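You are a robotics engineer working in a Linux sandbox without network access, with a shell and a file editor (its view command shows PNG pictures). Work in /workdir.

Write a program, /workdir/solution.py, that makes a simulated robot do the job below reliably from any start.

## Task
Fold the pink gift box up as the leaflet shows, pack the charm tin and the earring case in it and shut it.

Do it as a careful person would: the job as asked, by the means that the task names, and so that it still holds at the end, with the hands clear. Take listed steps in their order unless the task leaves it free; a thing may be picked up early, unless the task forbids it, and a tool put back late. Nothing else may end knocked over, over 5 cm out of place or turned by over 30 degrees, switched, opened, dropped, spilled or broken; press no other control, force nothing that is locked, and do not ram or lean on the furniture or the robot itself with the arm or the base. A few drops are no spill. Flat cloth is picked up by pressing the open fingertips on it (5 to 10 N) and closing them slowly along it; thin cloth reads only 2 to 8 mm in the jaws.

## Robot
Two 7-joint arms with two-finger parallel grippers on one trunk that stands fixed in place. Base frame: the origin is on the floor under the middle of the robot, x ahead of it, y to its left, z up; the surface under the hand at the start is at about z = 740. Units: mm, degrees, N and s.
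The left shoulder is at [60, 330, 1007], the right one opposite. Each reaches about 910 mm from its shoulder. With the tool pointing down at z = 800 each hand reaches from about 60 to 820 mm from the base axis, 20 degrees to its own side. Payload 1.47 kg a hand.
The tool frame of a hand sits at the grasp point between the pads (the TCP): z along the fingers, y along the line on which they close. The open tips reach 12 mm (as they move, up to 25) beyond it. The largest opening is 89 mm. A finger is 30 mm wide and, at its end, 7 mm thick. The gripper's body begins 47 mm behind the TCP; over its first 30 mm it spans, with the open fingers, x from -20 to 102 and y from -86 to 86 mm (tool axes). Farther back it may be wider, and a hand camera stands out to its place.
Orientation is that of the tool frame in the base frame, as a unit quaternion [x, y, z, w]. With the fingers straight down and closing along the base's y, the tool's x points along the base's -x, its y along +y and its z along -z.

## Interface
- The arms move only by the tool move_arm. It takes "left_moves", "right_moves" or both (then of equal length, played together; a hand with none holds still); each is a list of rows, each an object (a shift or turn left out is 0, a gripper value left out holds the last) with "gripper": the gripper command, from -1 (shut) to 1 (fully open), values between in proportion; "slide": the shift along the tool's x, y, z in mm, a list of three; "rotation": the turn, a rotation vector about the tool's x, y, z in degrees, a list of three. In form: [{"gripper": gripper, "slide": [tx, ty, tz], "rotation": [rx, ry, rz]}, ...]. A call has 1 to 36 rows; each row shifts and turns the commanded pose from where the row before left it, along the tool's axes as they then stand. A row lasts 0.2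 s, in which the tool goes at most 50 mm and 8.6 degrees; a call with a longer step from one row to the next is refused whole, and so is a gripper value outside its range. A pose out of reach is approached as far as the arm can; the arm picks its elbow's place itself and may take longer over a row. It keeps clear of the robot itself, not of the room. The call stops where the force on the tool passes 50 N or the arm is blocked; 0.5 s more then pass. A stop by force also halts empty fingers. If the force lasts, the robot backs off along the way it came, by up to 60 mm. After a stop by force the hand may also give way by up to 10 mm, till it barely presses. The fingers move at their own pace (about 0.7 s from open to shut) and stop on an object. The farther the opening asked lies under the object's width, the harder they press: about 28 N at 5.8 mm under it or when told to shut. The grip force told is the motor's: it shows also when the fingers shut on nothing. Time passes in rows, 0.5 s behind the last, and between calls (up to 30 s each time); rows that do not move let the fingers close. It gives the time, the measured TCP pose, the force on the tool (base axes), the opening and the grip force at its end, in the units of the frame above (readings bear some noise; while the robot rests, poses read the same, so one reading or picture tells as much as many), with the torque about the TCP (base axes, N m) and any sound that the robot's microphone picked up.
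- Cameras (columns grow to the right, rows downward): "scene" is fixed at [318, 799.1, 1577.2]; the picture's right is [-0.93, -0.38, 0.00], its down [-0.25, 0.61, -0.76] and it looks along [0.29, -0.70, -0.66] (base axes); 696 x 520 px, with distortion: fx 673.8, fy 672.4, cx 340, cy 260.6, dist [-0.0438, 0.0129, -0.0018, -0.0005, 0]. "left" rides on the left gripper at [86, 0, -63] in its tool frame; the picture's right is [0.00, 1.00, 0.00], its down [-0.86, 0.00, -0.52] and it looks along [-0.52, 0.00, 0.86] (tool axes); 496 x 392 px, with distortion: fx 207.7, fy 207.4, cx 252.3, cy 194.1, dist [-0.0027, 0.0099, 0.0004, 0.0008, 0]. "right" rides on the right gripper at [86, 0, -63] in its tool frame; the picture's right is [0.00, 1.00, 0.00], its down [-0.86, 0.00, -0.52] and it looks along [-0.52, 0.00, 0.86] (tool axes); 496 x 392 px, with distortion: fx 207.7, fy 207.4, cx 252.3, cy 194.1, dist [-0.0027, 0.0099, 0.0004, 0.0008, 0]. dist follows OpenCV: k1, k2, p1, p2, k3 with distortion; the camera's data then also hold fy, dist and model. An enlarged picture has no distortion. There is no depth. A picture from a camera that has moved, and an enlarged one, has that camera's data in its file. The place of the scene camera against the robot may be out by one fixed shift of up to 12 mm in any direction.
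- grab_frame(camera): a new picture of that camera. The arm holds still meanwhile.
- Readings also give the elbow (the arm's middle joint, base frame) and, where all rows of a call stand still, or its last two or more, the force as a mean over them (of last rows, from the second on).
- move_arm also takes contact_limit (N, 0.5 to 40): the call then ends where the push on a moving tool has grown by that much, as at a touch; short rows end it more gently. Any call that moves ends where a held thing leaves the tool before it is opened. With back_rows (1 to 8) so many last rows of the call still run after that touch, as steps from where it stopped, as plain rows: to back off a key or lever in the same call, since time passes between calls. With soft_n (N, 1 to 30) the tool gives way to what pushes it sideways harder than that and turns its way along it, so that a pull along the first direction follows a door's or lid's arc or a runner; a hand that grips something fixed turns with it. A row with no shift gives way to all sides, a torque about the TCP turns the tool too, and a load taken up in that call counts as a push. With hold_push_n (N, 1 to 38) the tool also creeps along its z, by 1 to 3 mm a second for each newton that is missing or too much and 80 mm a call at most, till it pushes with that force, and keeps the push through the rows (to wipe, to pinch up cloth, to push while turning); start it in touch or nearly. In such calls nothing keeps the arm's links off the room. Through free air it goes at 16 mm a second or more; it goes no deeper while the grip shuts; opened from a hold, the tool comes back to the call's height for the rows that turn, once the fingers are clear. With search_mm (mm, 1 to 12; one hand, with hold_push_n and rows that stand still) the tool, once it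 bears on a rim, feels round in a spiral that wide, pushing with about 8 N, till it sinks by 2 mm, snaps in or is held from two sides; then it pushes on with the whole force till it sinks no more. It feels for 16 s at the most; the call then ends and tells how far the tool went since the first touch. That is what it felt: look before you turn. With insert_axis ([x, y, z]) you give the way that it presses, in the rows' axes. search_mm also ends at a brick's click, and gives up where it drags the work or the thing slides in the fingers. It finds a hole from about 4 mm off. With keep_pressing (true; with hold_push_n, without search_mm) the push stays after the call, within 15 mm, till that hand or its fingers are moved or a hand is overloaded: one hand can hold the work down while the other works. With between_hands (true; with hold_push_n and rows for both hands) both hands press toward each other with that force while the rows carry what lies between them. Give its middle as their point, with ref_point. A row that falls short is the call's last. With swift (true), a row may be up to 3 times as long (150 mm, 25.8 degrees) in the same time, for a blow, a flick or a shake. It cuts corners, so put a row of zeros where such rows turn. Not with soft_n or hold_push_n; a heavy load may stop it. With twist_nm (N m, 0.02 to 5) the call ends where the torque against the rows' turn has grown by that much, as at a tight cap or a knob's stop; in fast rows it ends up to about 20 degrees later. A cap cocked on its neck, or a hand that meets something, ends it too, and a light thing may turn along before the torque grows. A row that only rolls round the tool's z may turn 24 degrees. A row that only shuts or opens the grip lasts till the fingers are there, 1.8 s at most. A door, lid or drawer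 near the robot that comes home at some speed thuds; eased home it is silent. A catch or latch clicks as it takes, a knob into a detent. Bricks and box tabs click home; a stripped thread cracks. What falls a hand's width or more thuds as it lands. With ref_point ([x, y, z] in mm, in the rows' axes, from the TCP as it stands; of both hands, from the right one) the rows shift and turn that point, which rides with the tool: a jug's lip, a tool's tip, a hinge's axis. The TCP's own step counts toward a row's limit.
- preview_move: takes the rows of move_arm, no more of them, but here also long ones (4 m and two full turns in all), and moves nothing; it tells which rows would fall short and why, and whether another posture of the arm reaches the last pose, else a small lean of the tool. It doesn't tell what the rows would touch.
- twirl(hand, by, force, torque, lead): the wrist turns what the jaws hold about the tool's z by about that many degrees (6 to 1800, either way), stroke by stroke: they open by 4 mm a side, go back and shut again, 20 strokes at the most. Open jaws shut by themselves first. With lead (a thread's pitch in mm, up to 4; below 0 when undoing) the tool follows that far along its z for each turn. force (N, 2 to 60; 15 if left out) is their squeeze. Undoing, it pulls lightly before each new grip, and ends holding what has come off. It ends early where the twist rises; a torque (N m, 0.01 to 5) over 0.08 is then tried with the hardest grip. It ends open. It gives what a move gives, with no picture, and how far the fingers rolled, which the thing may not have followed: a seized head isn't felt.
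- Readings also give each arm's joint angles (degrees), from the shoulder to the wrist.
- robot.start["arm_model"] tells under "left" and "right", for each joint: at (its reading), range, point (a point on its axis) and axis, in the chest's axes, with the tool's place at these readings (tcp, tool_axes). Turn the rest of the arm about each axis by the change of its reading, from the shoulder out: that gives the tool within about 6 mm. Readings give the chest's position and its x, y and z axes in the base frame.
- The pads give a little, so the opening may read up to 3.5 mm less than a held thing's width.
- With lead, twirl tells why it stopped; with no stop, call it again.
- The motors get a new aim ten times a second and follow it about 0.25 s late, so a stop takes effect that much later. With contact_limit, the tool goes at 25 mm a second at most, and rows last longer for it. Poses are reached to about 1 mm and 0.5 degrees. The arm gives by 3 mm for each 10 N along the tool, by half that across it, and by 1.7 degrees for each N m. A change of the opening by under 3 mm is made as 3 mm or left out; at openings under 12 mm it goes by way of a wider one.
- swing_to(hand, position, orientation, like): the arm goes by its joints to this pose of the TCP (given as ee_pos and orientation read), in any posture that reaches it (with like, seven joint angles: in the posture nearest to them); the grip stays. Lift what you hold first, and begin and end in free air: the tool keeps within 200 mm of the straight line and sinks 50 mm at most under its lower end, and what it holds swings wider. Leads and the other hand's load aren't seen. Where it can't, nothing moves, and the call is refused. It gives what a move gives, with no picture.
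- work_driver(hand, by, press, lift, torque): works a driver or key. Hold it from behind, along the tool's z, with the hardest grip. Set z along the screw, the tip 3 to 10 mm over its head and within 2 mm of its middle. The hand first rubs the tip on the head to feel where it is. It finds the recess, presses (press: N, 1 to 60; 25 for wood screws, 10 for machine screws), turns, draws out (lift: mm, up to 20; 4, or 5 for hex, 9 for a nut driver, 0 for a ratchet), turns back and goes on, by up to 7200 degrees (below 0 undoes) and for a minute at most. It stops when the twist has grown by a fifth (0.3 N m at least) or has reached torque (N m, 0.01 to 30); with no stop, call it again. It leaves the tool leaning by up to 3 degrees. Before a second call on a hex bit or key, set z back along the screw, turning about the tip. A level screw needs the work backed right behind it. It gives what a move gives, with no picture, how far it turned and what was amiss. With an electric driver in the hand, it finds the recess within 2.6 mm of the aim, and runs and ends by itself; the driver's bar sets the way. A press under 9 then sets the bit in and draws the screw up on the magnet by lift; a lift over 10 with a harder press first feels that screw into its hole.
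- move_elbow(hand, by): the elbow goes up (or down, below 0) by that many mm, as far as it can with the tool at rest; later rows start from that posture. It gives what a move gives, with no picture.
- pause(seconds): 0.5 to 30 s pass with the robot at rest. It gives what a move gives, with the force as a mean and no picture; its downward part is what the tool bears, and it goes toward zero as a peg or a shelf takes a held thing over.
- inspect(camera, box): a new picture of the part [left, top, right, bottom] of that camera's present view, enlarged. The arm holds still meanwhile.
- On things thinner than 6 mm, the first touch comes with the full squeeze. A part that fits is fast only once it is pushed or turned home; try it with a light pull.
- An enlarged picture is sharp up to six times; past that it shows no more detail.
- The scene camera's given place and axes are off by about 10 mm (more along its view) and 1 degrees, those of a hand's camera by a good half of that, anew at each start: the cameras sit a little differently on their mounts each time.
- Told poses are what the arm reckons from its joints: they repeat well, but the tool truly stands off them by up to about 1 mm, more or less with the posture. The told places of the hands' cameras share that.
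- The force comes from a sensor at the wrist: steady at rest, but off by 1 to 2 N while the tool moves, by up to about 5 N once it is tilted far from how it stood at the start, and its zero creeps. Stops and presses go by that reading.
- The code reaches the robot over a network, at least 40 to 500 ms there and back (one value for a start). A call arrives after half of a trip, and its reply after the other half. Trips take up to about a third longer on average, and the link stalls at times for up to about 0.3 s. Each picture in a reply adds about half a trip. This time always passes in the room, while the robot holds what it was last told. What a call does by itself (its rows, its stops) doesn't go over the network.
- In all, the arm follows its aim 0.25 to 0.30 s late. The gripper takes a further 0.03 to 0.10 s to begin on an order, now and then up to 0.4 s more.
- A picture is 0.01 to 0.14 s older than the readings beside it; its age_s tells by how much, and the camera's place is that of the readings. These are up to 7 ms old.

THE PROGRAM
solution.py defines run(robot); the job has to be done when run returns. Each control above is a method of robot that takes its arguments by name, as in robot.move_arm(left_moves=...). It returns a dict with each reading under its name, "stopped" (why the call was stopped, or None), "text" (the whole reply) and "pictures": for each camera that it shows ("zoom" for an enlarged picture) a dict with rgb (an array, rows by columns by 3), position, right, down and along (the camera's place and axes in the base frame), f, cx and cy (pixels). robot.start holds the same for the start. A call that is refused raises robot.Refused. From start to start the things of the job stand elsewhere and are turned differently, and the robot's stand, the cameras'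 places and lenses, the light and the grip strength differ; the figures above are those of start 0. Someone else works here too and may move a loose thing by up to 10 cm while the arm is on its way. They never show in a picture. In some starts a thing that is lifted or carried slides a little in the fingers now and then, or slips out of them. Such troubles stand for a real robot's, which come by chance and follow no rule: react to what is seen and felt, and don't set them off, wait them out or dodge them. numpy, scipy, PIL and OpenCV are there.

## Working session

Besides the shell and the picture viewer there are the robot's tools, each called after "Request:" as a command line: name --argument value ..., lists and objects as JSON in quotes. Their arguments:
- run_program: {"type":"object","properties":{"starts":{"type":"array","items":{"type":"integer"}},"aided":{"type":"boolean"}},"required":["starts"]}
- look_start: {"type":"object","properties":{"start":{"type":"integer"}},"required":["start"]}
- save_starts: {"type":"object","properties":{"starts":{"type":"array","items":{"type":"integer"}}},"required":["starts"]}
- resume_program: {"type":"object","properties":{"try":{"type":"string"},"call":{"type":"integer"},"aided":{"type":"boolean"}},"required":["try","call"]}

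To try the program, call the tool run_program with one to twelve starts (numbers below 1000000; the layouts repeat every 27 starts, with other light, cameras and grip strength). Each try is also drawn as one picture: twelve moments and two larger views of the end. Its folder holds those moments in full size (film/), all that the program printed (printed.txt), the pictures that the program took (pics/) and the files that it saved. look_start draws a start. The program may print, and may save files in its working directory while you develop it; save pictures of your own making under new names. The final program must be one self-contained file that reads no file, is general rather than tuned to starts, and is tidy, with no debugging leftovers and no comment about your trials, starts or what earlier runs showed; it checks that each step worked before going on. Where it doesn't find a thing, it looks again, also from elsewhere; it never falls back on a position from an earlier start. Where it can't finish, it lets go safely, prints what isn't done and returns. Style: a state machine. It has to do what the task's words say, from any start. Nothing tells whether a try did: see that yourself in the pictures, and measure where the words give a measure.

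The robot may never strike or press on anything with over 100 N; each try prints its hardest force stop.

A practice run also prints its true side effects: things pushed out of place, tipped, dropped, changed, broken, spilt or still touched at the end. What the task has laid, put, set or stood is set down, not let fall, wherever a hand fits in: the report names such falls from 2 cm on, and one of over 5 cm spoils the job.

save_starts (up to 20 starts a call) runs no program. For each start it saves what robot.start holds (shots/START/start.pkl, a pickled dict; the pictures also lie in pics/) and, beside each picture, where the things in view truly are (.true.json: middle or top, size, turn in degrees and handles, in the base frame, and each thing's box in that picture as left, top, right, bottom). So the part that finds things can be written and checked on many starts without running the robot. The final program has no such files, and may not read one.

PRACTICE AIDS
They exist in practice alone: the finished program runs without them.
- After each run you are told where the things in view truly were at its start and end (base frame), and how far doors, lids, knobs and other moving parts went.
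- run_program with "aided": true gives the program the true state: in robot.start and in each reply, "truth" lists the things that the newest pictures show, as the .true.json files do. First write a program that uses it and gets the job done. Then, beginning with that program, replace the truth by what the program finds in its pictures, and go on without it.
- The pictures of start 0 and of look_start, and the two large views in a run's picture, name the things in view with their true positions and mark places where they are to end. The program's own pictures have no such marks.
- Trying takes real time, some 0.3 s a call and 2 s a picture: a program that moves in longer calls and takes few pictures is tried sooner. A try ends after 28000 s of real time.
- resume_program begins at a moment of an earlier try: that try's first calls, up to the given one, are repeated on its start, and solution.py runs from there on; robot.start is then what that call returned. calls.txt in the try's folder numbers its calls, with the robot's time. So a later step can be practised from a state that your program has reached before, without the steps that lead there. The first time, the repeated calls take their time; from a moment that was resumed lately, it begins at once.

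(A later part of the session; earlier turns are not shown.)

Request:
run_program --starts '[15,23,26,103,108,109,110,111,112,113,114,116]' --aided true

```text
start 15: the program ran to its end; ended at 719 s after 316 calls; force stops 0; side effects: none; picture: runs/064_start15/film.png
truly, at the start (base frame, mm): pink gift box middle [503.0, 45.0, 741.0], turned -117.0 degrees; charm tin middle [514.0, 266.0, 748.0], turned -28.0 degrees; pink gift box inside top [505.0, 45.0, 743.0], turned -117.0 degrees; earring case middle [449.0, -184.0, 748.0], turned -95.0 degrees; pink gift box right side middle [455.0, -50.0, 741.0], turned to -0.0 degrees (shut 90.0, open 0.0); pink gift box right back ear middle [537.0, -91.0, 741.0], turned to 0.0 degrees (shut 90.0, open 0.0); pink gift box right front ear middle [373.0, -8.0, 741.0], turned to -0.0 degrees (shut 90.0, open 0.0); pink gift box left front ear middle [469.0, 183.0, 741.0], turned to -0.0 degrees (shut 90.0, open 0.0); pink gift box inner wall middle [370.0, 113.0, 741.0], turned to -0.0 degrees (shut 90.0, open 0.0); pink gift box wall top middle [395.0, 100.0, 741.0], turned to -0.0 degrees (shut 90.0, open 0.0); pink gift box right lid wing middle [623.0, -122.0, 741.0], turned to 0.0 degrees (shut 90.0, open 0.0); pink gift box front wall middle [421.0, 87.0, 741.0], turned to -0.0 degrees (shut 90.0, open 0.0); pink gift box back wall middle [586.0, 4.0, 741.0], turned to -0.0 degrees (shut 90.0, open 0.0); pink gift box left side middle [552.0, 141.0, 741.0], turned to -0.0 degrees (shut 90.0, open 0.0); pink gift box lid middle [663.0, -35.0, 741.0], turned to -0.0 degrees (shut 90.0, open 0.0); pink gift box left back ear middle [634.0, 100.0, 741.0], turned to 0.0 degrees (shut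 90.0, open 0.0)
truly, at the end (base frame, mm): pink gift box inside top [497.0, -23.0, 743.0], turned -2.0 degrees; pink gift box wall top middle [495.0, -88.0, 793.0], turned to 89.8 degrees (shut 90.0, open 0.0); pink gift box front wall middle [495.0, -92.0, 767.0], turned to 89.4 degrees (shut 90.0, open 0.0); pink gift box lid flap middle [495.0, -80.0, 775.0], turned to 88.4 degrees (shut 90.0, open 0.0); pink gift box inner wall middle [495.0, -85.0, 767.0], turned to 89.4 degrees (shut 90.0, open 0.0); pink gift box left back ear middle [446.0, 40.0, 767.0], turned to 89.4 degrees (shut 90.0, open 0.0); pink gift box back wall middle [499.0, 43.0, 767.0], turned to 87.4 degrees (shut 90.0, open 0.0); pink gift box lid middle [497.0, -18.0, 794.0], turned to 91.0 degrees (shut 90.0, open 0.0); pink gift box left lid wing middle [420.0, -19.0, 775.0], turned to 90.4 degrees (shut 90.0, open 0.0); pink gift box left side middle [415.0, -22.0, 767.0], turned to 89.2 degrees (shut 90.0, open 0.0)
truly, parts that move: pink gift box right side turns from 90 (shut) to 0 (open) degrees: -0 at the start, -0 to 135.4 on the way, 89.2 at the end; pink gift box right back ear turns from 90 (shut) to 0 (open) degrees: 0 at the start, -1.9 to 172 on the way, 89.4 at the end; pink gift box right front ear turns from 90 (shut) to 0 (open) degrees: -0 at the start, -1.9 to 153.2 on the way, 89.6 at the end; pink gift box left front ear turns from 90 (shut) to 0 (open) degrees: -0 at the start, -0.4 to 152.2 on the way, 89.6 at the end; pink gift box inner wall turns from 90 (shut) to 0 (open) degrees: -0 at the start, -0 to 110.3 on the way, 89.4 at the end; pink gift box wall top turns from 90 (shut) to 0 (open) degrees: -0 at the start, -0 to 92 on the way, 89.8 at the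 end; pink gift box right lid wing turns from 90 (shut) to 0 (open) degrees: 0 at the start, 0 to 172 on the way, 90.2 at the end; pink gift box front wall turns from 90 (shut) to 0 (open) degrees: -0 at the start, -0 to 90.4 on the way, 89.4 at the end
log 055
Trouble in packing the charm tin: the charm tin is not in the fingers

start 23: the program ran to its end; ended at 699 s after 301 calls; force stops 0; side effects: none; picture: runs/064_start23/film.png
truly, at the start (base frame, mm): pink gift box middle [552.0, 80.0, 741.0], turned -93.0 degrees; charm tin middle [572.0, 283.0, 748.0], turned 99.0 degrees; pink gift box inside top [553.0, 80.0, 743.0], turned -93.0 degrees; earring case middle [591.0, -127.0, 748.0], turned -31.0 degrees; pink gift box right front ear middle [454.0, -23.0, 741.0], turned to -0.0 degrees (shut 90.0, open 0.0); pink gift box right side middle [547.0, -27.0, 741.0], turned to -0.0 degrees (shut 90.0, open 0.0); pink gift box left front ear middle [465.0, 191.0, 741.0], turned to -0.0 degrees (shut 90.0, open 0.0); pink gift box left side middle [557.0, 187.0, 741.0], turned to -0.0 degrees (shut 90.0, open 0.0); pink gift box front wall middle [460.0, 84.0, 741.0], turned to -0.0 degrees (shut 90.0, open 0.0); pink gift box wall top middle [431.0, 86.0, 741.0], turned to -0.0 degrees (shut 90.0, open 0.0); pink gift box inner wall middle [402.0, 87.0, 741.0], turned to -0.0 degrees (shut 90.0, open 0.0); pink gift box right back ear middle [638.0, -31.0, 741.0], turned to 0.0 degrees (shut 90.0, open 0.0); pink gift box left back ear middle [649.0, 182.0, 741.0], turned to 0.0 degrees (shut 90.0, open 0.0); pink gift box back wall middle [644.0, 75.0, 741.0], turned to -0.0 degrees (shut 90.0, open 0.0); pink gift box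 right lid wing middle [729.0, -25.0, 741.0], turned to 0.0 degrees (shut 90.0, open 0.0); pink gift box lid middle [731.0, 71.0, 741.0], turned to -0.0 degrees (shut 90.0, open 0.0)
truly, at the end (base frame, mm): pink gift box inside top [505.0, -24.0, 743.0], turned 0.0 degrees; pink gift box wall top middle [505.0, -89.0, 793.0], turned to 89.4 degrees (shut 90.0, open 0.0); pink gift box front wall middle [505.0, -93.0, 767.0], turned to 89.4 degrees (shut 90.0, open 0.0); pink gift box inner wall middle [505.0, -85.0, 767.0], turned to 89.8 degrees (shut 90.0, open 0.0); pink gift box lid flap middle [505.0, -81.0, 772.0], turned to 87.4 degrees (shut 90.0, open 0.0); pink gift box right front ear middle [557.0, -89.0, 767.0], turned to 89.6 degrees (shut 90.0, open 0.0); pink gift box back wall middle [504.0, 42.0, 767.0], turned to 87.5 degrees (shut 90.0, open 0.0); pink gift box lid middle [505.0, -19.0, 793.0], turned to 92.3 degrees (shut 90.0, open 0.0); pink gift box left side middle [423.0, -26.0, 767.0], turned to 89.2 degrees (shut 90.0, open 0.0)
truly, parts that move: pink gift box right front ear turns from 90 (shut) to 0 (open) degrees: -0 at the start, -4.2 to 153 on the way, 89.6 at the end; pink gift box right side turns from 90 (shut) to 0 (open) degrees: -0 at the start, -0.1 to 136.7 on the way, 89.2 at the end; pink gift box left front ear turns from 90 (shut) to 0 (open) degrees: -0 at the start, -1.6 to 152.8 on the way, 89.6 at the end; pink gift box left side turns from 90 (shut) to 0 (open) degrees: -0 at the start, -0 to 135.1 on the way, 89.2 at the end; pink gift box front wall turns from 90 (shut) to 0 (open) degrees: -0 at the start, -0 to 90.5 on the way, 89.4 at the end; pink gift box wall top turns from 90 (shut) to 0 (open)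 degrees: -0 at the start, -0 to 92 on the way, 89.4 at the end; pink gift box inner wall turns from 90 (shut) to 0 (open) degrees: -0 at the start, -0 to 111.1 on the way, 89.8 at the end; pink gift box right back ear turns from 90 (shut) to 0 (open) degrees: 0 at the start, -4.2 to 172 on the way, 89.5 at the end
log 059

start 26: the program ran to its end; ended at 832 s after 307 calls; force stops 0; side effects: none; picture: runs/064_start26/film.png
truly, at the start (base frame, mm): pink gift box middle [551.0, 48.0, 741.0], turned -75.0 degrees; charm tin middle [589.0, 274.0, 748.0], turned 52.0 degrees; pink gift box inside top [552.0, 48.0, 743.0], turned -75.0 degrees; earring case middle [536.0, -209.0, 748.0], turned -8.0 degrees; pink gift box right front ear middle [490.0, -80.0, 741.0], turned to -0.0 degrees (shut 90.0, open 0.0); pink gift box inner wall middle [407.0, 8.0, 741.0], turned to -0.0 degrees (shut 90.0, open 0.0); pink gift box wall top middle [434.0, 15.0, 741.0], turned to -0.0 degrees (shut 90.0, open 0.0); pink gift box front wall middle [462.0, 23.0, 741.0], turned to -0.0 degrees (shut 90.0, open 0.0); pink gift box left side middle [522.0, 151.0, 741.0], turned to -0.0 degrees (shut 90.0, open 0.0); pink gift box right side middle [579.0, -56.0, 741.0], turned to -0.0 degrees (shut 90.0, open 0.0); pink gift box left front ear middle [433.0, 126.0, 741.0], turned to -0.0 degrees (shut 90.0, open 0.0); pink gift box left back ear middle [611.0, 175.0, 741.0], turned to 0.0 degrees (shut 90.0, open 0.0); pink gift box right back ear middle [668.0, -31.0, 741.0], turned to 0.0 degrees (shut 90.0, open 0.0); pink gift box left lid wing middle [701.0, 189.0, 741.0], turned to 0.0 degrees (shut 90.0, open 0.0); pink gift box back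 wall middle [640.0, 72.0, 741.0], turned to -0.0 degrees (shut 90.0, open 0.0); pink gift box lid middle [724.0, 95.0, 741.0], turned to -0.0 degrees (shut 90.0, open 0.0)
truly, at the end (base frame, mm): pink gift box inside top [503.0, -24.0, 743.0], turned 0.0 degrees; pink gift box wall top middle [504.0, -90.0, 792.0], turned to 91.4 degrees (shut 90.0, open 0.0); pink gift box front wall middle [504.0, -93.0, 767.0], turned to 89.4 degrees (shut 90.0, open 0.0); pink gift box lid flap middle [504.0, -81.0, 774.0], turned to 88.3 degrees (shut 90.0, open 0.0); pink gift box inner wall middle [504.0, -86.0, 767.0], turned to 87.8 degrees (shut 90.0, open 0.0); pink gift box back wall middle [503.0, 42.0, 767.0], turned to 87.4 degrees (shut 90.0, open 0.0); pink gift box lid middle [503.0, -19.0, 794.0], turned to 91.2 degrees (shut 90.0, open 0.0); pink gift box left lid wing middle [427.0, -23.0, 775.0], turned to 91.6 degrees (shut 90.0, open 0.0); pink gift box left side middle [422.0, -26.0, 767.0], turned to 90.8 degrees (shut 90.0, open 0.0)
truly, parts that move: pink gift box right front ear turns from 90 (shut) to 0 (open) degrees: -0 at the start, -2.7 to 150.4 on the way, 89.6 at the end; pink gift box inner wall turns from 90 (shut) to 0 (open) degrees: -0 at the start, -0 to 110 on the way, 87.8 at the end; pink gift box wall top turns from 90 (shut) to 0 (open) degrees: -0 at the start, -0 to 96.7 on the way, 91.4 at the end; pink gift box front wall turns from 90 (shut) to 0 (open) degrees: -0 at the start, -0 to 90.5 on the way, 89.4 at the end; pink gift box left side turns from 90 (shut) to 0 (open) degrees: -0 at the start, -0 to 134.9 on the way, 90.8 at the end; pink gift box right side turns from 90 (shut) to 0 (open) degrees: -0 at the start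, -0.1 to 135.8 on the way, 90.9 at the end; pink gift box left front ear turns from 90 (shut) to 0 (open) degrees: -0 at the start, -1.4 to 154.4 on the way, 89.6 at the end; pink gift box left back ear turns from 90 (shut) to 0 (open) degrees: 0 at the start, -1.3 to 172 on the way, 89.5 at the end
log 060

start 103: the program ran to its end; ended at 787 s after 336 calls; force stops 0; side effects: none; picture: runs/064_start103/film.png
truly, at the start (base frame, mm): pink gift box middle [579.0, 7.0, 741.0], turned -118.0 degrees; charm tin middle [659.0, 333.0, 748.0], turned 169.0 degrees; pink gift box inside top [581.0, 6.0, 743.0], turned -118.0 degrees; earring case middle [596.0, -252.0, 748.0], turned 14.0 degrees; pink gift box right front ear middle [448.0, -45.0, 741.0], turned to -0.0 degrees (shut 90.0, open 0.0); pink gift box right side middle [530.0, -88.0, 741.0], turned to -0.0 degrees (shut 90.0, open 0.0); pink gift box right back ear middle [611.0, -131.0, 741.0], turned to 0.0 degrees (shut 90.0, open 0.0); pink gift box front wall middle [498.0, 49.0, 741.0], turned to -0.0 degrees (shut 90.0, open 0.0); pink gift box wall top middle [472.0, 63.0, 741.0], turned to -0.0 degrees (shut 90.0, open 0.0); pink gift box inner wall middle [447.0, 76.0, 741.0], turned to -0.0 degrees (shut 90.0, open 0.0); pink gift box right lid wing middle [696.0, -163.0, 741.0], turned to 0.0 degrees (shut 90.0, open 0.0); pink gift box back wall middle [661.0, -36.0, 741.0], turned to -0.0 degrees (shut 90.0, open 0.0)
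truly, at the end (base frame, mm): pink gift box inside top [521.0, -23.0, 743.0], turned 0.0 degrees; pink gift box wall top middle [521.0, -88.0, 793.0], turned to 89.5 degrees (shut 90.0, open 0.0); pink gift box front wall middle [521.0, -92.0, 767.0], turned to 89.4 degrees (shut 90.0, open 0.0); pink gift box inner wall middle [521.0, -84.0, 767.0], turned to 89.7 degrees (shut 90.0, open 0.0); pink gift box lid flap middle [521.0, -80.0, 772.0], turned to 87.4 degrees (shut 90.0, open 0.0); pink gift box back wall middle [521.0, 43.0, 767.0], turned to 87.5 degrees (shut 90.0, open 0.0); pink gift box left lid wing middle [444.0, -20.0, 774.0], turned to 90.5 degrees (shut 90.0, open 0.0); pink gift box lid middle [521.0, -18.0, 793.0], turned to 92.2 degrees (shut 90.0, open 0.0); pink gift box left side middle [439.0, -25.0, 767.0], turned to 89.2 degrees (shut 90.0, open 0.0)
truly, parts that move: pink gift box right front ear turns from 90 (shut) to 0 (open) degrees: -0 at the start, -1 to 155.9 on the way, 89.6 at the end; pink gift box right side turns from 90 (shut) to 0 (open) degrees: -0 at the start, -0 to 134.8 on the way, 89.2 at the end; pink gift box right back ear turns from 90 (shut) to 0 (open) degrees: 0 at the start, -1 to 172 on the way, 89.4 at the end; pink gift box front wall turns from 90 (shut) to 0 (open) degrees: -0 at the start, -0 to 90.4 on the way, 89.4 at the end; pink gift box wall top turns from 90 (shut) to 0 (open) degrees: -0 at the start, -0 to 91.7 on the way, 89.5 at the end; pink gift box inner wall turns from 90 (shut) to 0 (open) degrees: -0 at the start, -0 to 110.7 on the way, 89.7 at the end; pink gift box right lid wing turns from 90 (shut) to 0 (open) degrees: 0 at the start, 0 to 172 on the way, 90.2 at the end;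 pink gift box back wall turns from 90 (shut) to 0 (open) degrees: -0 at the start, -0.6 to 90.5 on the way, 87.5 at the end
log 063

start 108: the program ran to its end; ended at 773 s after 329 calls; force stops 0; side effects: none; picture: runs/064_start108/film.png
truly, at the start (base frame, mm): pink gift box middle [689.0, 12.0, 741.0], turned 39.0 degrees; charm tin middle [753.0, 349.0, 748.0], turned 38.0 degrees; pink gift box inside top [687.0, 14.0, 743.0], turned 39.0 degrees; earring case middle [634.0, -217.0, 748.0], turned 26.0 degrees; pink gift box left front ear middle [665.0, -127.0, 741.0], turned to -0.0 degrees (shut 90.0, open 0.0); pink gift box left side middle [606.0, -56.0, 741.0], turned to -0.0 degrees (shut 90.0, open 0.0); pink gift box left back ear middle [548.0, 15.0, 741.0], turned to 0.0 degrees (shut 90.0, open 0.0); pink gift box front wall middle [747.0, -59.0, 741.0], turned to -0.0 degrees (shut 90.0, open 0.0); pink gift box wall top middle [766.0, -81.0, 741.0], turned to -0.0 degrees (shut 90.0, open 0.0); pink gift box inner wall middle [784.0, -103.0, 741.0], turned to -0.0 degrees (shut 90.0, open 0.0); pink gift box back wall middle [630.0, 84.0, 741.0], turned to -0.0 degrees (shut 90.0, open 0.0); pink gift box left lid wing middle [499.0, 92.0, 741.0], turned to 0.0 degrees (shut 90.0, open 0.0); pink gift box right front ear middle [830.0, 9.0, 741.0], turned to -0.0 degrees (shut 90.0, open 0.0); pink gift box lid middle [575.0, 151.0, 741.0], turned to -0.0 degrees (shut 90.0, open 0.0); pink gift box right side middle [771.0, 81.0, 741.0], turned to -0.0 degrees (shut 90.0, open 0.0)
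truly, at the end (base frame, mm): pink gift box inside top [506.0, -26.0, 743.0], turned 0.0 degrees; pink gift box wall top middle [506.0, -92.0, 792.0], turned to 91.0 degrees (shut 90.0, open 0.0); pink gift box front wall middle [506.0, -95.0, 767.0], turned to 89.4 degrees (shut 90.0, open 0.0); pink gift box lid flap middle [506.0, -83.0, 774.0], turned to 88.3 degrees (shut 90.0, open 0.0); pink gift box inner wall middle [506.0, -88.0, 767.0], turned to 88.2 degrees (shut 90.0, open 0.0); pink gift box lid middle [506.0, -21.0, 794.0], turned to 91.2 degrees (shut 90.0, open 0.0); pink gift box back wall middle [506.0, 40.0, 767.0], turned to 87.4 degrees (shut 90.0, open 0.0); pink gift box left lid wing middle [429.0, -24.0, 775.0], turned to 89.5 degrees (shut 90.0, open 0.0); pink gift box left side middle [424.0, -28.0, 767.0], turned to 89.3 degrees (shut 90.0, open 0.0)
truly, parts that move: pink gift box left front ear turns from 90 (shut) to 0 (open) degrees: -0 at the start, -2.1 to 153.1 on the way, 89.6 at the end; pink gift box left side turns from 90 (shut) to 0 (open) degrees: -0 at the start, -0.2 to 135.5 on the way, 89.3 at the end; pink gift box left back ear turns from 90 (shut) to 0 (open) degrees: 0 at the start, -2.1 to 172 on the way, 89.4 at the end; pink gift box front wall turns from 90 (shut) to 0 (open) degrees: -0 at the start, -0 to 90.5 on the way, 89.4 at the end; pink gift box wall top turns from 90 (shut) to 0 (open) degrees: -0 at the start, -0 to 97.7 on the way, 91 at the end; pink gift box inner wall turns from 90 (shut) to 0 (open) degrees: -0 at the start, -0 to 109.1 on the way, 88.2 at the end; pink gift box back wall turns from 90 (shut) to 0 (open) degrees: -0 at the start, -0.6 to 90.5 on the way, 87.4 at the end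; pink gift box left lid wing turns from 90 (shut) to 0 (open) degrees: 0 at the start, 0 to 172 on the way, 89.5 at the end
log 061

start 109: the program ran to its end; ended at 819 s after 343 calls; force stops 0; side effects: none; picture: runs/064_start109/film.png
truly, at the start (base frame, mm): pink gift box middle [537.0, -32.0, 741.0], turned -117.0 degrees; charm tin middle [664.0, 202.0, 748.0], turned 140.0 degrees; pink gift box inside top [538.0, -33.0, 743.0], turned -117.0 degrees; earring case middle [655.0, -305.0, 748.0], turned -122.0 degrees; pink gift box left front ear middle [502.0, 105.0, 741.0], turned to -0.0 degrees (shut 90.0, open 0.0); pink gift box inner wall middle [403.0, 35.0, 741.0], turned to -0.0 degrees (shut 90.0, open 0.0); pink gift box wall top middle [429.0, 22.0, 741.0], turned to -0.0 degrees (shut 90.0, open 0.0); pink gift box right side middle [489.0, -128.0, 741.0], turned to -0.0 degrees (shut 90.0, open 0.0); pink gift box front wall middle [454.0, 9.0, 741.0], turned to -0.0 degrees (shut 90.0, open 0.0); pink gift box right front ear middle [406.0, -86.0, 741.0], turned to -0.0 degrees (shut 90.0, open 0.0); pink gift box left side middle [585.0, 64.0, 741.0], turned to -0.0 degrees (shut 90.0, open 0.0); pink gift box right back ear middle [571.0, -169.0, 741.0], turned to 0.0 degrees (shut 90.0, open 0.0); pink gift box back wall middle [619.0, -74.0, 741.0], turned to -0.0 degrees (shut 90.0, open 0.0); pink gift box right lid wing middle [657.0, -200.0, 741.0], turned to 0.0 degrees (shut 90.0, open 0.0); pink gift box left back ear middle [667.0, 22.0, 741.0], turned to 0.0 degrees (shut 90.0, open 0.0); pink gift box lid middle [697.0, -113.0, 741.0], turned to -0.0 degrees (shut 90.0, open 0.0)
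truly, at the end (base frame, mm): pink gift box inside top [503.0, -27.0, 743.0], turned 0.0 degrees; pink gift box wall top middle [503.0, -92.0, 793.0], turned to 90.3 degrees (shut 90.0, open 0.0); pink gift box front wall middle [503.0, -95.0, 767.0], turned to 89.4 degrees (shut 90.0, open 0.0); pink gift box lid flap middle [503.0, -84.0, 774.0], turned to 88.3 degrees (shut 90.0, open 0.0); pink gift box inner wall middle [503.0, -88.0, 767.0], turned to 88.9 degrees (shut 90.0, open 0.0); pink gift box lid middle [503.0, -21.0, 794.0], turned to 91.2 degrees (shut 90.0, open 0.0); pink gift box left lid wing middle [426.0, -25.0, 775.0], turned to 90.5 degrees (shut 90.0, open 0.0); pink gift box back wall middle [502.0, 39.0, 767.0], turned to 87.4 degrees (shut 90.0, open 0.0); pink gift box left side middle [421.0, -29.0, 767.0], turned to 89.2 degrees (shut 90.0, open 0.0)
truly, parts that move: pink gift box left front ear turns from 90 (shut) to 0 (open) degrees: -0 at the start, -2.2 to 151.3 on the way, 89.6 at the end; pink gift box inner wall turns from 90 (shut) to 0 (open) degrees: -0 at the start, -0 to 110.6 on the way, 88.9 at the end; pink gift box wall top turns from 90 (shut) to 0 (open) degrees: -0 at the start, -0 to 92.6 on the way, 90.3 at the end; pink gift box right side turns from 90 (shut) to 0 (open) degrees: -0 at the start, -0 to 134.5 on the way, 89.2 at the end; pink gift box front wall turns from 90 (shut) to 0 (open) degrees: -0 at the start, -0 to 90.5 on the way, 89.4 at the end; pink gift box right front ear turns from 90 (shut) to 0 (open) degrees: -0 at the start, -0.7 to 153.3 on the way, 89.6 at the end; pink gift box left side turns from 90 (shut) to 0 (open) degrees: -0 at the start, -0 to 135.5 on the way, 89.2 at the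 end; pink gift box right back ear turns from 90 (shut) to 0 (open) degrees: 0 at the start, -0.7 to 172 on the way, 89.4 at the end
log 064
Trouble in locking the front wall: the arm was stopped: passed its limit (injected)

start 110: the program ran to its end; ended at 864 s after 352 calls; force stops 0; side effects: none; picture: runs/064_start110/film.png
truly, at the start (base frame, mm): pink gift box middle [580.0, -91.0, 741.0], turned -76.0 degrees; charm tin middle [467.0, 352.0, 748.0], turned 115.0 degrees; pink gift box inside top [582.0, -91.0, 743.0], turned -76.0 degrees; earring case middle [590.0, -328.0, 748.0], turned -106.0 degrees; pink gift box inner wall middle [435.0, -129.0, 741.0], turned to -0.0 degrees (shut 90.0, open 0.0); pink gift box wall top middle [463.0, -122.0, 741.0], turned to -0.0 degrees (shut 90.0, open 0.0); pink gift box front wall middle [491.0, -114.0, 741.0], turned to -0.0 degrees (shut 90.0, open 0.0); pink gift box right front ear middle [517.0, -218.0, 741.0], turned to -0.0 degrees (shut 90.0, open 0.0); pink gift box left front ear middle [464.0, -11.0, 741.0], turned to -0.0 degrees (shut 90.0, open 0.0); pink gift box right side middle [607.0, -195.0, 741.0], turned to -0.0 degrees (shut 90.0, open 0.0); pink gift box left side middle [553.0, 12.0, 741.0], turned to -0.0 degrees (shut 90.0, open 0.0); pink gift box back wall middle [669.0, -68.0, 741.0], turned to -0.0 degrees (shut 90.0, open 0.0); pink gift box left back ear middle [642.0, 35.0, 741.0], turned to 0.0 degrees (shut 90.0, open 0.0); pink gift box right back ear middle [696.0, -172.0, 741.0], turned to 0.0 degrees (shut 90.0, open 0.0)
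truly, at the end (base frame, mm): pink gift box inside top [503.0, -25.0, 743.0], turned 0.0 degrees; pink gift box wall top middle [503.0, -90.0, 793.0], turned to 88.4 degrees (shut 90.0, open 0.0); pink gift box front wall middle [503.0, -93.0, 767.0], turned to 89.4 degrees (shut 90.0, open 0.0); pink gift box lid flap middle [503.0, -82.0, 774.0], turned to 88.7 degrees (shut 90.0, open 0.0); pink gift box inner wall middle [503.0, -86.0, 768.0], turned to 90.8 degrees (shut 90.0, open 0.0); pink gift box back wall middle [504.0, 41.0, 767.0], turned to 87.8 degrees (shut 90.0, open 0.0); pink gift box lid middle [504.0, -19.0, 794.0], turned to 90.9 degrees (shut 90.0, open 0.0); pink gift box left lid wing middle [427.0, -22.0, 775.0], turned to 90.7 degrees (shut 90.0, open 0.0); pink gift box left side middle [422.0, -26.0, 767.0], turned to 89.1 degrees (shut 90.0, open 0.0)
truly, parts that move: pink gift box inner wall turns from 90 (shut) to 0 (open) degrees: -0 at the start, -0 to 123 on the way, 90.8 at the end; pink gift box wall top turns from 90 (shut) to 0 (open) degrees: -0 at the start, -0 to 91.5 on the way, 88.4 at the end; pink gift box front wall turns from 90 (shut) to 0 (open) degrees: -0 at the start, -0 to 90.6 on the way, 89.4 at the end; pink gift box right front ear turns from 90 (shut) to 0 (open) degrees: -0 at the start, -0 to 152.9 on the way, 89.6 at the end; pink gift box left front ear turns from 90 (shut) to 0 (open) degrees: -0 at the start, -2.8 to 154.9 on the way, 89.6 at the end; pink gift box right side turns from 90 (shut) to 0 (open) degrees: -0 at the start, -0.1 to 133.4 on the way, 89.1 at the end; pink gift box left side turns from 90 (shut) to 0 (open) degrees: -0 at the start, -0.1 to 135.9 on the way, 89.1 at the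 end; pink gift box back wall turns from 90 (shut) to 0 (open) degrees: -0 at the start, -0.7 to 90.5 on the way, 87.8 at the end
log 065
Trouble in locking the front wall: the arm was stopped: passed its limit (injected)
Trouble in locking the front wall: the inner wall is not against the front wall

start 111: the program ran to its end; ended at 740 s after 326 calls; force stops 0; side effects: none; picture: runs/064_start111/film.png
truly, at the start (base frame, mm): pink gift box middle [506.0, 16.0, 741.0], turned -86.0 degrees; charm tin middle [467.0, 224.0, 748.0], turned 131.0 degrees; pink gift box inside top [507.0, 16.0, 743.0], turned -86.0 degrees; earring case middle [488.0, -201.0, 748.0], turned -133.0 degrees; pink gift box left front ear middle [405.0, 116.0, 741.0], turned to -0.0 degrees (shut 90.0, open 0.0); pink gift box left side middle [497.0, 123.0, 741.0], turned to -0.0 degrees (shut 90.0, open 0.0); pink gift box right front ear middle [422.0, -98.0, 741.0], turned to -0.0 degrees (shut 90.0, open 0.0); pink gift box right side middle [514.0, -91.0, 741.0], turned to -0.0 degrees (shut 90.0, open 0.0); pink gift box front wall middle [414.0, 9.0, 741.0], turned to -0.0 degrees (shut 90.0, open 0.0); pink gift box left back ear middle [589.0, 130.0, 741.0], turned to 0.0 degrees (shut 90.0, open 0.0); pink gift box wall top middle [385.0, 7.0, 741.0], turned to -0.0 degrees (shut 90.0, open 0.0); pink gift box inner wall middle [356.0, 4.0, 741.0], turned to -0.0 degrees (shut 90.0, open 0.0); pink gift box back wall middle [598.0, 23.0, 741.0], turned to -0.0 degrees (shut 90.0, open 0.0); pink gift box right back ear middle [605.0, -83.0, 741.0], turned to 0.0 degrees (shut 90.0, open 0.0); pink gift box left lid wing middle [680.0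, 126.0, 741.0], turned to 0.0 degrees (shut 90.0, open 0.0); pink gift box lid middle [684.0, 30.0, 741.0], turned to -0.0 degrees (shut 90.0, open 0.0)
truly, at the end (base frame, mm): pink gift box middle [505.0, -25.0, 741.0], turned 0.0 degrees; pink gift box inside top [505.0, -24.0, 743.0], turned 0.0 degrees; pink gift box wall top middle [505.0, -89.0, 793.0], turned to 87.1 degrees (shut 90.0, open 0.0); pink gift box front wall middle [505.0, -92.0, 767.0], turned to 89.4 degrees (shut 90.0, open 0.0); pink gift box lid flap middle [505.0, -81.0, 776.0], turned to 89.2 degrees (shut 90.0, open 0.0); pink gift box inner wall middle [505.0, -85.0, 768.0], turned to 92.0 degrees (shut 90.0, open 0.0); pink gift box back wall middle [504.0, 42.0, 767.0], turned to 87.8 degrees (shut 90.0, open 0.0); pink gift box lid middle [505.0, -18.0, 795.0], turned to 90.3 degrees (shut 90.0, open 0.0); pink gift box left lid wing middle [428.0, -23.0, 776.0], turned to 89.9 degrees (shut 90.0, open 0.0); pink gift box left side middle [423.0, -26.0, 767.0], turned to 89.1 degrees (shut 90.0, open 0.0)
truly, parts that move: pink gift box left front ear turns from 90 (shut) to 0 (open) degrees: -0 at the start, -2.4 to 152.3 on the way, 89.6 at the end; pink gift box left side turns from 90 (shut) to 0 (open) degrees: -0 at the start, -0 to 135.7 on the way, 89.1 at the end; pink gift box right front ear turns from 90 (shut) to 0 (open) degrees: -0 at the start, -0.7 to 149.4 on the way, 89.6 at the end; pink gift box right side turns from 90 (shut) to 0 (open) degrees: -0 at the start, -0.1 to 134.5 on the way, 89.1 at the end; pink gift box front wall turns from 90 (shut) to 0 (open) degrees: -0 at the start, -0 to 90.5 on the way, 89.4 at the end; pink gift box left back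 ear turns from 90 (shut) to 0 (open) degrees: 0 at the start, -2.4 to 172 on the way, 89.4 at the end; pink gift box wall top turns from 90 (shut) to 0 (open) degrees: -0 at the start, -0 to 90.7 on the way, 87.1 at the end; pink gift box inner wall turns from 90 (shut) to 0 (open) degrees: -0 at the start, -0 to 121.2 on the way, 92 at the end
log 057
Trouble in locking the front wall: the arm was stopped: passed its limit (injected)

start 112: the program ran to its end; ended at 768 s after 339 calls; force stops 0; side effects: none; picture: runs/064_start112/film.png
truly, at the start (base frame, mm): pink gift box middle [585.0, -58.0, 741.0], turned -126.0 degrees; charm tin middle [488.0, 204.0, 748.0], turned 125.0 degrees; pink gift box inside top [586.0, -59.0, 743.0], turned -126.0 degrees; earring case middle [591.0, -318.0, 748.0], turned -138.0 degrees; pink gift box inner wall middle [464.0, 30.0, 741.0], turned to -0.0 degrees (shut 90.0, open 0.0); pink gift box wall top middle [487.0, 14.0, 741.0], turned to -0.0 degrees (shut 90.0, open 0.0); pink gift box left front ear middle [574.0, 83.0, 741.0], turned to -0.0 degrees (shut 90.0, open 0.0); pink gift box front wall middle [511.0, -4.0, 741.0], turned to -0.0 degrees (shut 90.0, open 0.0); pink gift box right front ear middle [447.0, -90.0, 741.0], turned to -0.0 degrees (shut 90.0, open 0.0); pink gift box left side middle [648.0, 28.0, 741.0], turned to -0.0 degrees (shut 90.0, open 0.0); pink gift box right side middle [522.0, -145.0, 741.0], turned to -0.0 degrees (shut 90.0, open 0.0); pink gift box right back ear middle [596.0, -199.0, 741.0], turned to 0.0 degrees (shut 90.0, open 0.0); pink gift box left back ear middle [722.0, -26.0, 741.0], turned to 0.0 degrees (shut 90.0, open 0.0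); pink gift box back wall middle [660.0, -113.0, 741.0], turned to -0.0 degrees (shut 90.0, open 0.0); pink gift box right lid wing middle [675.0, -243.0, 741.0], turned to 0.0 degrees (shut 90.0, open 0.0)
truly, at the end (base frame, mm): pink gift box inside top [503.0, -28.0, 743.0], turned 0.0 degrees; pink gift box wall top middle [503.0, -93.0, 792.0], turned to 91.5 degrees (shut 90.0, open 0.0); pink gift box front wall middle [503.0, -96.0, 767.0], turned to 89.4 degrees (shut 90.0, open 0.0); pink gift box inner wall middle [503.0, -89.0, 767.0], turned to 87.7 degrees (shut 90.0, open 0.0); pink gift box lid flap middle [503.0, -85.0, 770.0], turned to 86.7 degrees (shut 90.0, open 0.0); pink gift box lid middle [503.0, -22.0, 792.0], turned to 93.0 degrees (shut 90.0, open 0.0); pink gift box back wall middle [503.0, 38.0, 767.0], turned to 87.5 degrees (shut 90.0, open 0.0); pink gift box left lid wing middle [426.0, -25.0, 773.0], turned to 90.4 degrees (shut 90.0, open 0.0); pink gift box left side middle [422.0, -29.0, 767.0], turned to 90.8 degrees (shut 90.0, open 0.0)
truly, parts that move: pink gift box inner wall turns from 90 (shut) to 0 (open) degrees: -0 at the start, -0 to 110 on the way, 87.7 at the end; pink gift box wall top turns from 90 (shut) to 0 (open) degrees: -0 at the start, -0 to 97.9 on the way, 91.5 at the end; pink gift box left front ear turns from 90 (shut) to 0 (open) degrees: -0 at the start, -3.1 to 151.9 on the way, 89.6 at the end; pink gift box front wall turns from 90 (shut) to 0 (open) degrees: -0 at the start, -0 to 90.5 on the way, 89.4 at the end; pink gift box right front ear turns from 90 (shut) to 0 (open) degrees: -0 at the start, -0.7 to 152.9 on the way, 89.6 at the end; pink gift box left side turns from 90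 (shut) to 0 (open) degrees: -0 at the start, -0 to 136.1 on the way, 90.8 at the end; pink gift box right side turns from 90 (shut) to 0 (open) degrees: -0 at the start, -0 to 134.6 on the way, 90.8 at the end; pink gift box right back ear turns from 90 (shut) to 0 (open) degrees: 0 at the start, -0.7 to 172 on the way, 89.5 at the end
log 056
Trouble in finding the blank: the flat blank is not to be seen

start 113: the program ran to its end; ended at 725 s after 310 calls; force stops 0; side effects: none; picture: runs/064_start113/film.png
truly, at the start (base frame, mm): pink gift box middle [500.0, -112.0, 741.0], turned -72.0 degrees; charm tin middle [533.0, 123.0, 748.0], turned -159.0 degrees; pink gift box inside top [502.0, -112.0, 743.0], turned -72.0 degrees; earring case middle [409.0, -348.0, 748.0], turned 99.0 degrees; pink gift box right front ear middle [444.0, -242.0, 741.0], turned to -0.0 degrees (shut 90.0, open 0.0); pink gift box wall top middle [385.0, -149.0, 741.0], turned to -0.0 degrees (shut 90.0, open 0.0); pink gift box inner wall middle [357.0, -158.0, 741.0], turned to -0.0 degrees (shut 90.0, open 0.0); pink gift box front wall middle [412.0, -140.0, 741.0], turned to -0.0 degrees (shut 90.0, open 0.0); pink gift box right side middle [533.0, -214.0, 741.0], turned to -0.0 degrees (shut 90.0, open 0.0); pink gift box left front ear middle [379.0, -38.0, 741.0], turned to -0.0 degrees (shut 90.0, open 0.0); pink gift box left side middle [467.0, -10.0, 741.0], turned to -0.0 degrees (shut 90.0, open 0.0); pink gift box left back ear middle [555.0, 18.0, 741.0], turned to 0.0 degrees (shut 90.0, open 0.0); pink gift box right back ear middle [620.0, -186.0, 741.0], turned to 0.0 degrees (shut 90.0, open 0.0); pink gift box back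 wall middle [588.0, -84.0, 741.0], turned to -0.0 degrees (shut 90.0, open 0.0); pink gift box left lid wing middle [644.0, 35.0, 741.0], turned to 0.0 degrees (shut 90.0, open 0.0); pink gift box right lid wing middle [703.0, -148.0, 741.0], turned to 0.0 degrees (shut 90.0, open 0.0)
truly, at the end (base frame, mm): pink gift box inside top [502.0, -25.0, 743.0], turned 0.0 degrees; pink gift box wall top middle [502.0, -90.0, 793.0], turned to 88.8 degrees (shut 90.0, open 0.0); capsule sign middle [640.0, 610.0, 788.0], turned -90.0 degrees; pink gift box front wall middle [502.0, -94.0, 767.0], turned to 89.4 degrees (shut 90.0, open 0.0); pink gift box lid flap middle [502.0, -82.0, 774.0], turned to 88.6 degrees (shut 90.0, open 0.0); pink gift box inner wall middle [502.0, -86.0, 767.0], turned to 90.4 degrees (shut 90.0, open 0.0); sign rest middle [640.0, 610.0, 751.0], turned -90.0 degrees; pink gift box lid middle [502.0, -20.0, 794.0], turned to 91.0 degrees (shut 90.0, open 0.0); pink gift box back wall middle [502.0, 41.0, 767.0], turned to 87.7 degrees (shut 90.0, open 0.0); pink gift box left lid wing middle [425.0, -23.0, 775.0], turned to 90.2 degrees (shut 90.0, open 0.0); pink gift box left side middle [420.0, -27.0, 767.0], turned to 89.1 degrees (shut 90.0, open 0.0)
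truly, parts that move: pink gift box right front ear turns from 90 (shut) to 0 (open) degrees: -0 at the start, -1.4 to 153.6 on the way, 89.6 at the end; pink gift box wall top turns from 90 (shut) to 0 (open) degrees: -0 at the start, -0 to 91.1 on the way, 88.8 at the end; pink gift box inner wall turns from 90 (shut) to 0 (open) degrees: -0 at the start, -0 to 111.3 on the way, 90.4 at the end; pink gift box front wall turns from 90 (shut) to 0 (open) degrees: -0 at the start, -0 to 90.5 on the way, 89.4 at the end; pink gift box right side turns from 90 (shut) to 0 (open) degrees: -0 at the start, -0 to 135.1 on the way, 89.1 at the end; pink gift box left front ear turns from 90 (shut) to 0 (open) degrees: -0 at the start, -3.2 to 153 on the way, 89.6 at the end; pink gift box left side turns from 90 (shut) to 0 (open) degrees: -0 at the start, -0.1 to 136.1 on the way, 89.1 at the end; pink gift box left back ear turns from 90 (shut) to 0 (open) degrees: 0 at the start, -3.2 to 172 on the way, 89.4 at the end
log 058

start 114: the program ran to its end; ended at 741 s after 309 calls; force stops 0; side effects: none; picture: runs/064_start114/film.png
truly, at the start (base frame, mm): pink gift box middle [555.0, 91.0, 741.0], turned -121.0 degrees; charm tin middle [622.0, 329.0, 748.0], turned 15.0 degrees; pink gift box inside top [557.0, 90.0, 743.0], turned -121.0 degrees; earring case middle [485.0, -234.0, 748.0], turned -120.0 degrees; pink gift box inner wall middle [427.0, 168.0, 741.0], turned to -0.0 degrees (shut 90.0, open 0.0); pink gift box wall top middle [451.0, 153.0, 741.0], turned to -0.0 degrees (shut 90.0, open 0.0); pink gift box left front ear middle [531.0, 230.0, 741.0], turned to -0.0 degrees (shut 90.0, open 0.0); pink gift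 box front wall middle [476.0, 138.0, 741.0], turned to -0.0 degrees (shut 90.0, open 0.0); pink gift box right side middle [500.0, -1.0, 741.0], turned to -0.0 degrees (shut 90.0, open 0.0); pink gift box right back ear middle [579.0, -48.0, 741.0], turned to 0.0 degrees (shut 90.0, open 0.0); pink gift box left side middle [610.0, 183.0, 741.0], turned to -0.0 degrees (shut 90.0, open 0.0); pink gift box right front ear middle [421.0, 47.0, 741.0], turned to -0.0 degrees (shut 90.0, open 0.0); pink gift box right lid wing middle [663.0, -85.0, 741.0], turned to 0.0 degrees (shut 90.0, open 0.0); pink gift box left back ear middle [689.0, 136.0, 741.0], turned to 0.0 degrees (shut 90.0, open 0.0); pink gift box back wall middle [634.0, 44.0, 741.0], turned to -0.0 degrees (shut 90.0, open 0.0); pink gift box lid middle [709.0, -1.0, 741.0], turned to -0.0 degrees (shut 90.0, open 0.0)
truly, at the end (base frame, mm): pink gift box inside top [508.0, -24.0, 743.0], turned 0.0 degrees; pink gift box wall top middle [508.0, -90.0, 793.0], turned to 89.5 degrees (shut 90.0, open 0.0); pink gift box front wall middle [508.0, -93.0, 767.0], turned to 89.4 degrees (shut 90.0, open 0.0); pink gift box lid flap middle [508.0, -81.0, 773.0], turned to 88.0 degrees (shut 90.0, open 0.0); pink gift box inner wall middle [508.0, -86.0, 767.0], turned to 89.7 degrees (shut 90.0, open 0.0); pink gift box back wall middle [507.0, 42.0, 767.0], turned to 87.6 degrees (shut 90.0, open 0.0); pink gift box lid middle [508.0, -19.0, 793.0], turned to 91.7 degrees (shut 90.0, open 0.0); pink gift box left lid wing middle [431.0, -22.0, 774.0], turned to 90.5 degrees (shut 90.0, open 0.0); pink gift box left side middle [426.0, -26.0, 767.0], turned to 89.2 degrees (shut 90.0, open 0.0)
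truly, parts that move: pink gift box inner wall turns from 90 (shut) to 0 (open) degrees: -0 at the start, -0 to 110.4 on the way, 89.7 at the end; pink gift box wall top turns from 90 (shut) to 0 (open) degrees: -0 at the start, -0 to 91.4 on the way, 89.5 at the end; pink gift box left front ear turns from 90 (shut) to 0 (open) degrees: -0 at the start, -1.5 to 151.8 on the way, 89.6 at the end; pink gift box front wall turns from 90 (shut) to 0 (open) degrees: -0 at the start, -0 to 90.5 on the way, 89.4 at the end; pink gift box right side turns from 90 (shut) to 0 (open) degrees: -0 at the start, -0 to 135.8 on the way, 89.2 at the end; pink gift box right back ear turns from 90 (shut) to 0 (open) degrees: 0 at the start, -2.6 to 172 on the way, 89.4 at the end; pink gift box left side turns from 90 (shut) to 0 (open) degrees: -0 at the start, -0 to 135.1 on the way, 89.2 at the end; pink gift box right front ear turns from 90 (shut) to 0 (open) degrees: -0 at the start, -2.6 to 153.2 on the way, 89.6 at the end
log 066

start 116: the program ran to its end; ended at 765 s after 313 calls; force stops 0; side effects: none; picture: runs/064_start116/film.png
truly, at the start (base frame, mm): pink gift box middle [541.0, 51.0, 741.0], turned -48.0 degrees; charm tin middle [441.0, 264.0, 748.0], turned 12.0 degrees; pink gift box inside top [543.0, 52.0, 743.0], turned -48.0 degrees; earring case middle [473.0, -270.0, 748.0], turned 0.0 degrees; pink gift box left side middle [470.0, 131.0, 741.0], turned to -0.0 degrees (shut 90.0, open 0.0); pink gift box left back ear middle [539.0, 192.0, 741.0], turned to 0.0 degrees (shut 90.0, open 0.0); pink gift box inner wall middle [429.0, -49.0, 741.0], turned to -0.0 degrees (shut 90.0, open 0.0); pink gift box right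 front ear middle [543.0, -91.0, 741.0], turned to -0.0 degrees (shut 90.0, open 0.0); pink gift box left front ear middle [401.0, 69.0, 741.0], turned to -0.0 degrees (shut 90.0, open 0.0); pink gift box left lid wing middle [614.0, 243.0, 741.0], turned to 0.0 degrees (shut 90.0, open 0.0); pink gift box wall top middle [451.0, -30.0, 741.0], turned to -0.0 degrees (shut 90.0, open 0.0); pink gift box front wall middle [472.0, -11.0, 741.0], turned to -0.0 degrees (shut 90.0, open 0.0); pink gift box back wall middle [610.0, 112.0, 741.0], turned to -0.0 degrees (shut 90.0, open 0.0); pink gift box lid middle [675.0, 170.0, 741.0], turned to -0.0 degrees (shut 90.0, open 0.0); pink gift box right side middle [612.0, -30.0, 741.0], turned to -0.0 degrees (shut 90.0, open 0.0); pink gift box lid flap middle [737.0, 224.0, 741.0], turned to 0.0 degrees (shut 90.0, open 0.0)
truly, at the end (base frame, mm): pink gift box inside top [507.0, -24.0, 743.0], turned 0.0 degrees; pink gift box wall top middle [507.0, -89.0, 793.0], turned to 88.7 degrees (shut 90.0, open 0.0); pink gift box front wall middle [507.0, -93.0, 767.0], turned to 89.4 degrees (shut 90.0, open 0.0); pink gift box lid flap middle [507.0, -81.0, 774.0], turned to 88.2 degrees (shut 90.0, open 0.0); pink gift box inner wall middle [507.0, -86.0, 768.0], turned to 90.5 degrees (shut 90.0, open 0.0); pink gift box back wall middle [506.0, 42.0, 767.0], turned to 87.4 degrees (shut 90.0, open 0.0); pink gift box lid middle [507.0, -19.0, 794.0], turned to 91.3 degrees (shut 90.0, open 0.0); pink gift box left lid wing middle [430.0, -22.0, 775.0], turned to 90.1 degrees (shut 90.0, open 0.0); pink gift box left side middle [425.0, -26.0, 767.0], turned to 89.1 degrees (shut 90.0, open 0.0)
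truly, parts that move: pink gift box left side turns from 90 (shut) to 0 (open) degrees: -0 at the start, -0 to 135.4 on the way, 89.1 at the end; pink gift box left back ear turns from 90 (shut) to 0 (open) degrees: 0 at the start, -2 to 172 on the way, 89.4 at the end; pink gift box inner wall turns from 90 (shut) to 0 (open) degrees: -0 at the start, -0 to 111.1 on the way, 90.5 at the end; pink gift box right front ear turns from 90 (shut) to 0 (open) degrees: -0 at the start, -4.5 to 149.7 on the way, 89.6 at the end; pink gift box left front ear turns from 90 (shut) to 0 (open) degrees: -0 at the start, -2.1 to 153.9 on the way, 89.6 at the end; pink gift box left lid wing turns from 90 (shut) to 0 (open) degrees: 0 at the start, 0 to 172 on the way, 90.1 at the end; pink gift box wall top turns from 90 (shut) to 0 (open) degrees: -0 at the start, -0 to 90.9 on the way, 88.7 at the end; pink gift box front wall turns from 90 (shut) to 0 (open) degrees: -0 at the start, -0 to 90.5 on the way, 89.4 at the end
log 062
```

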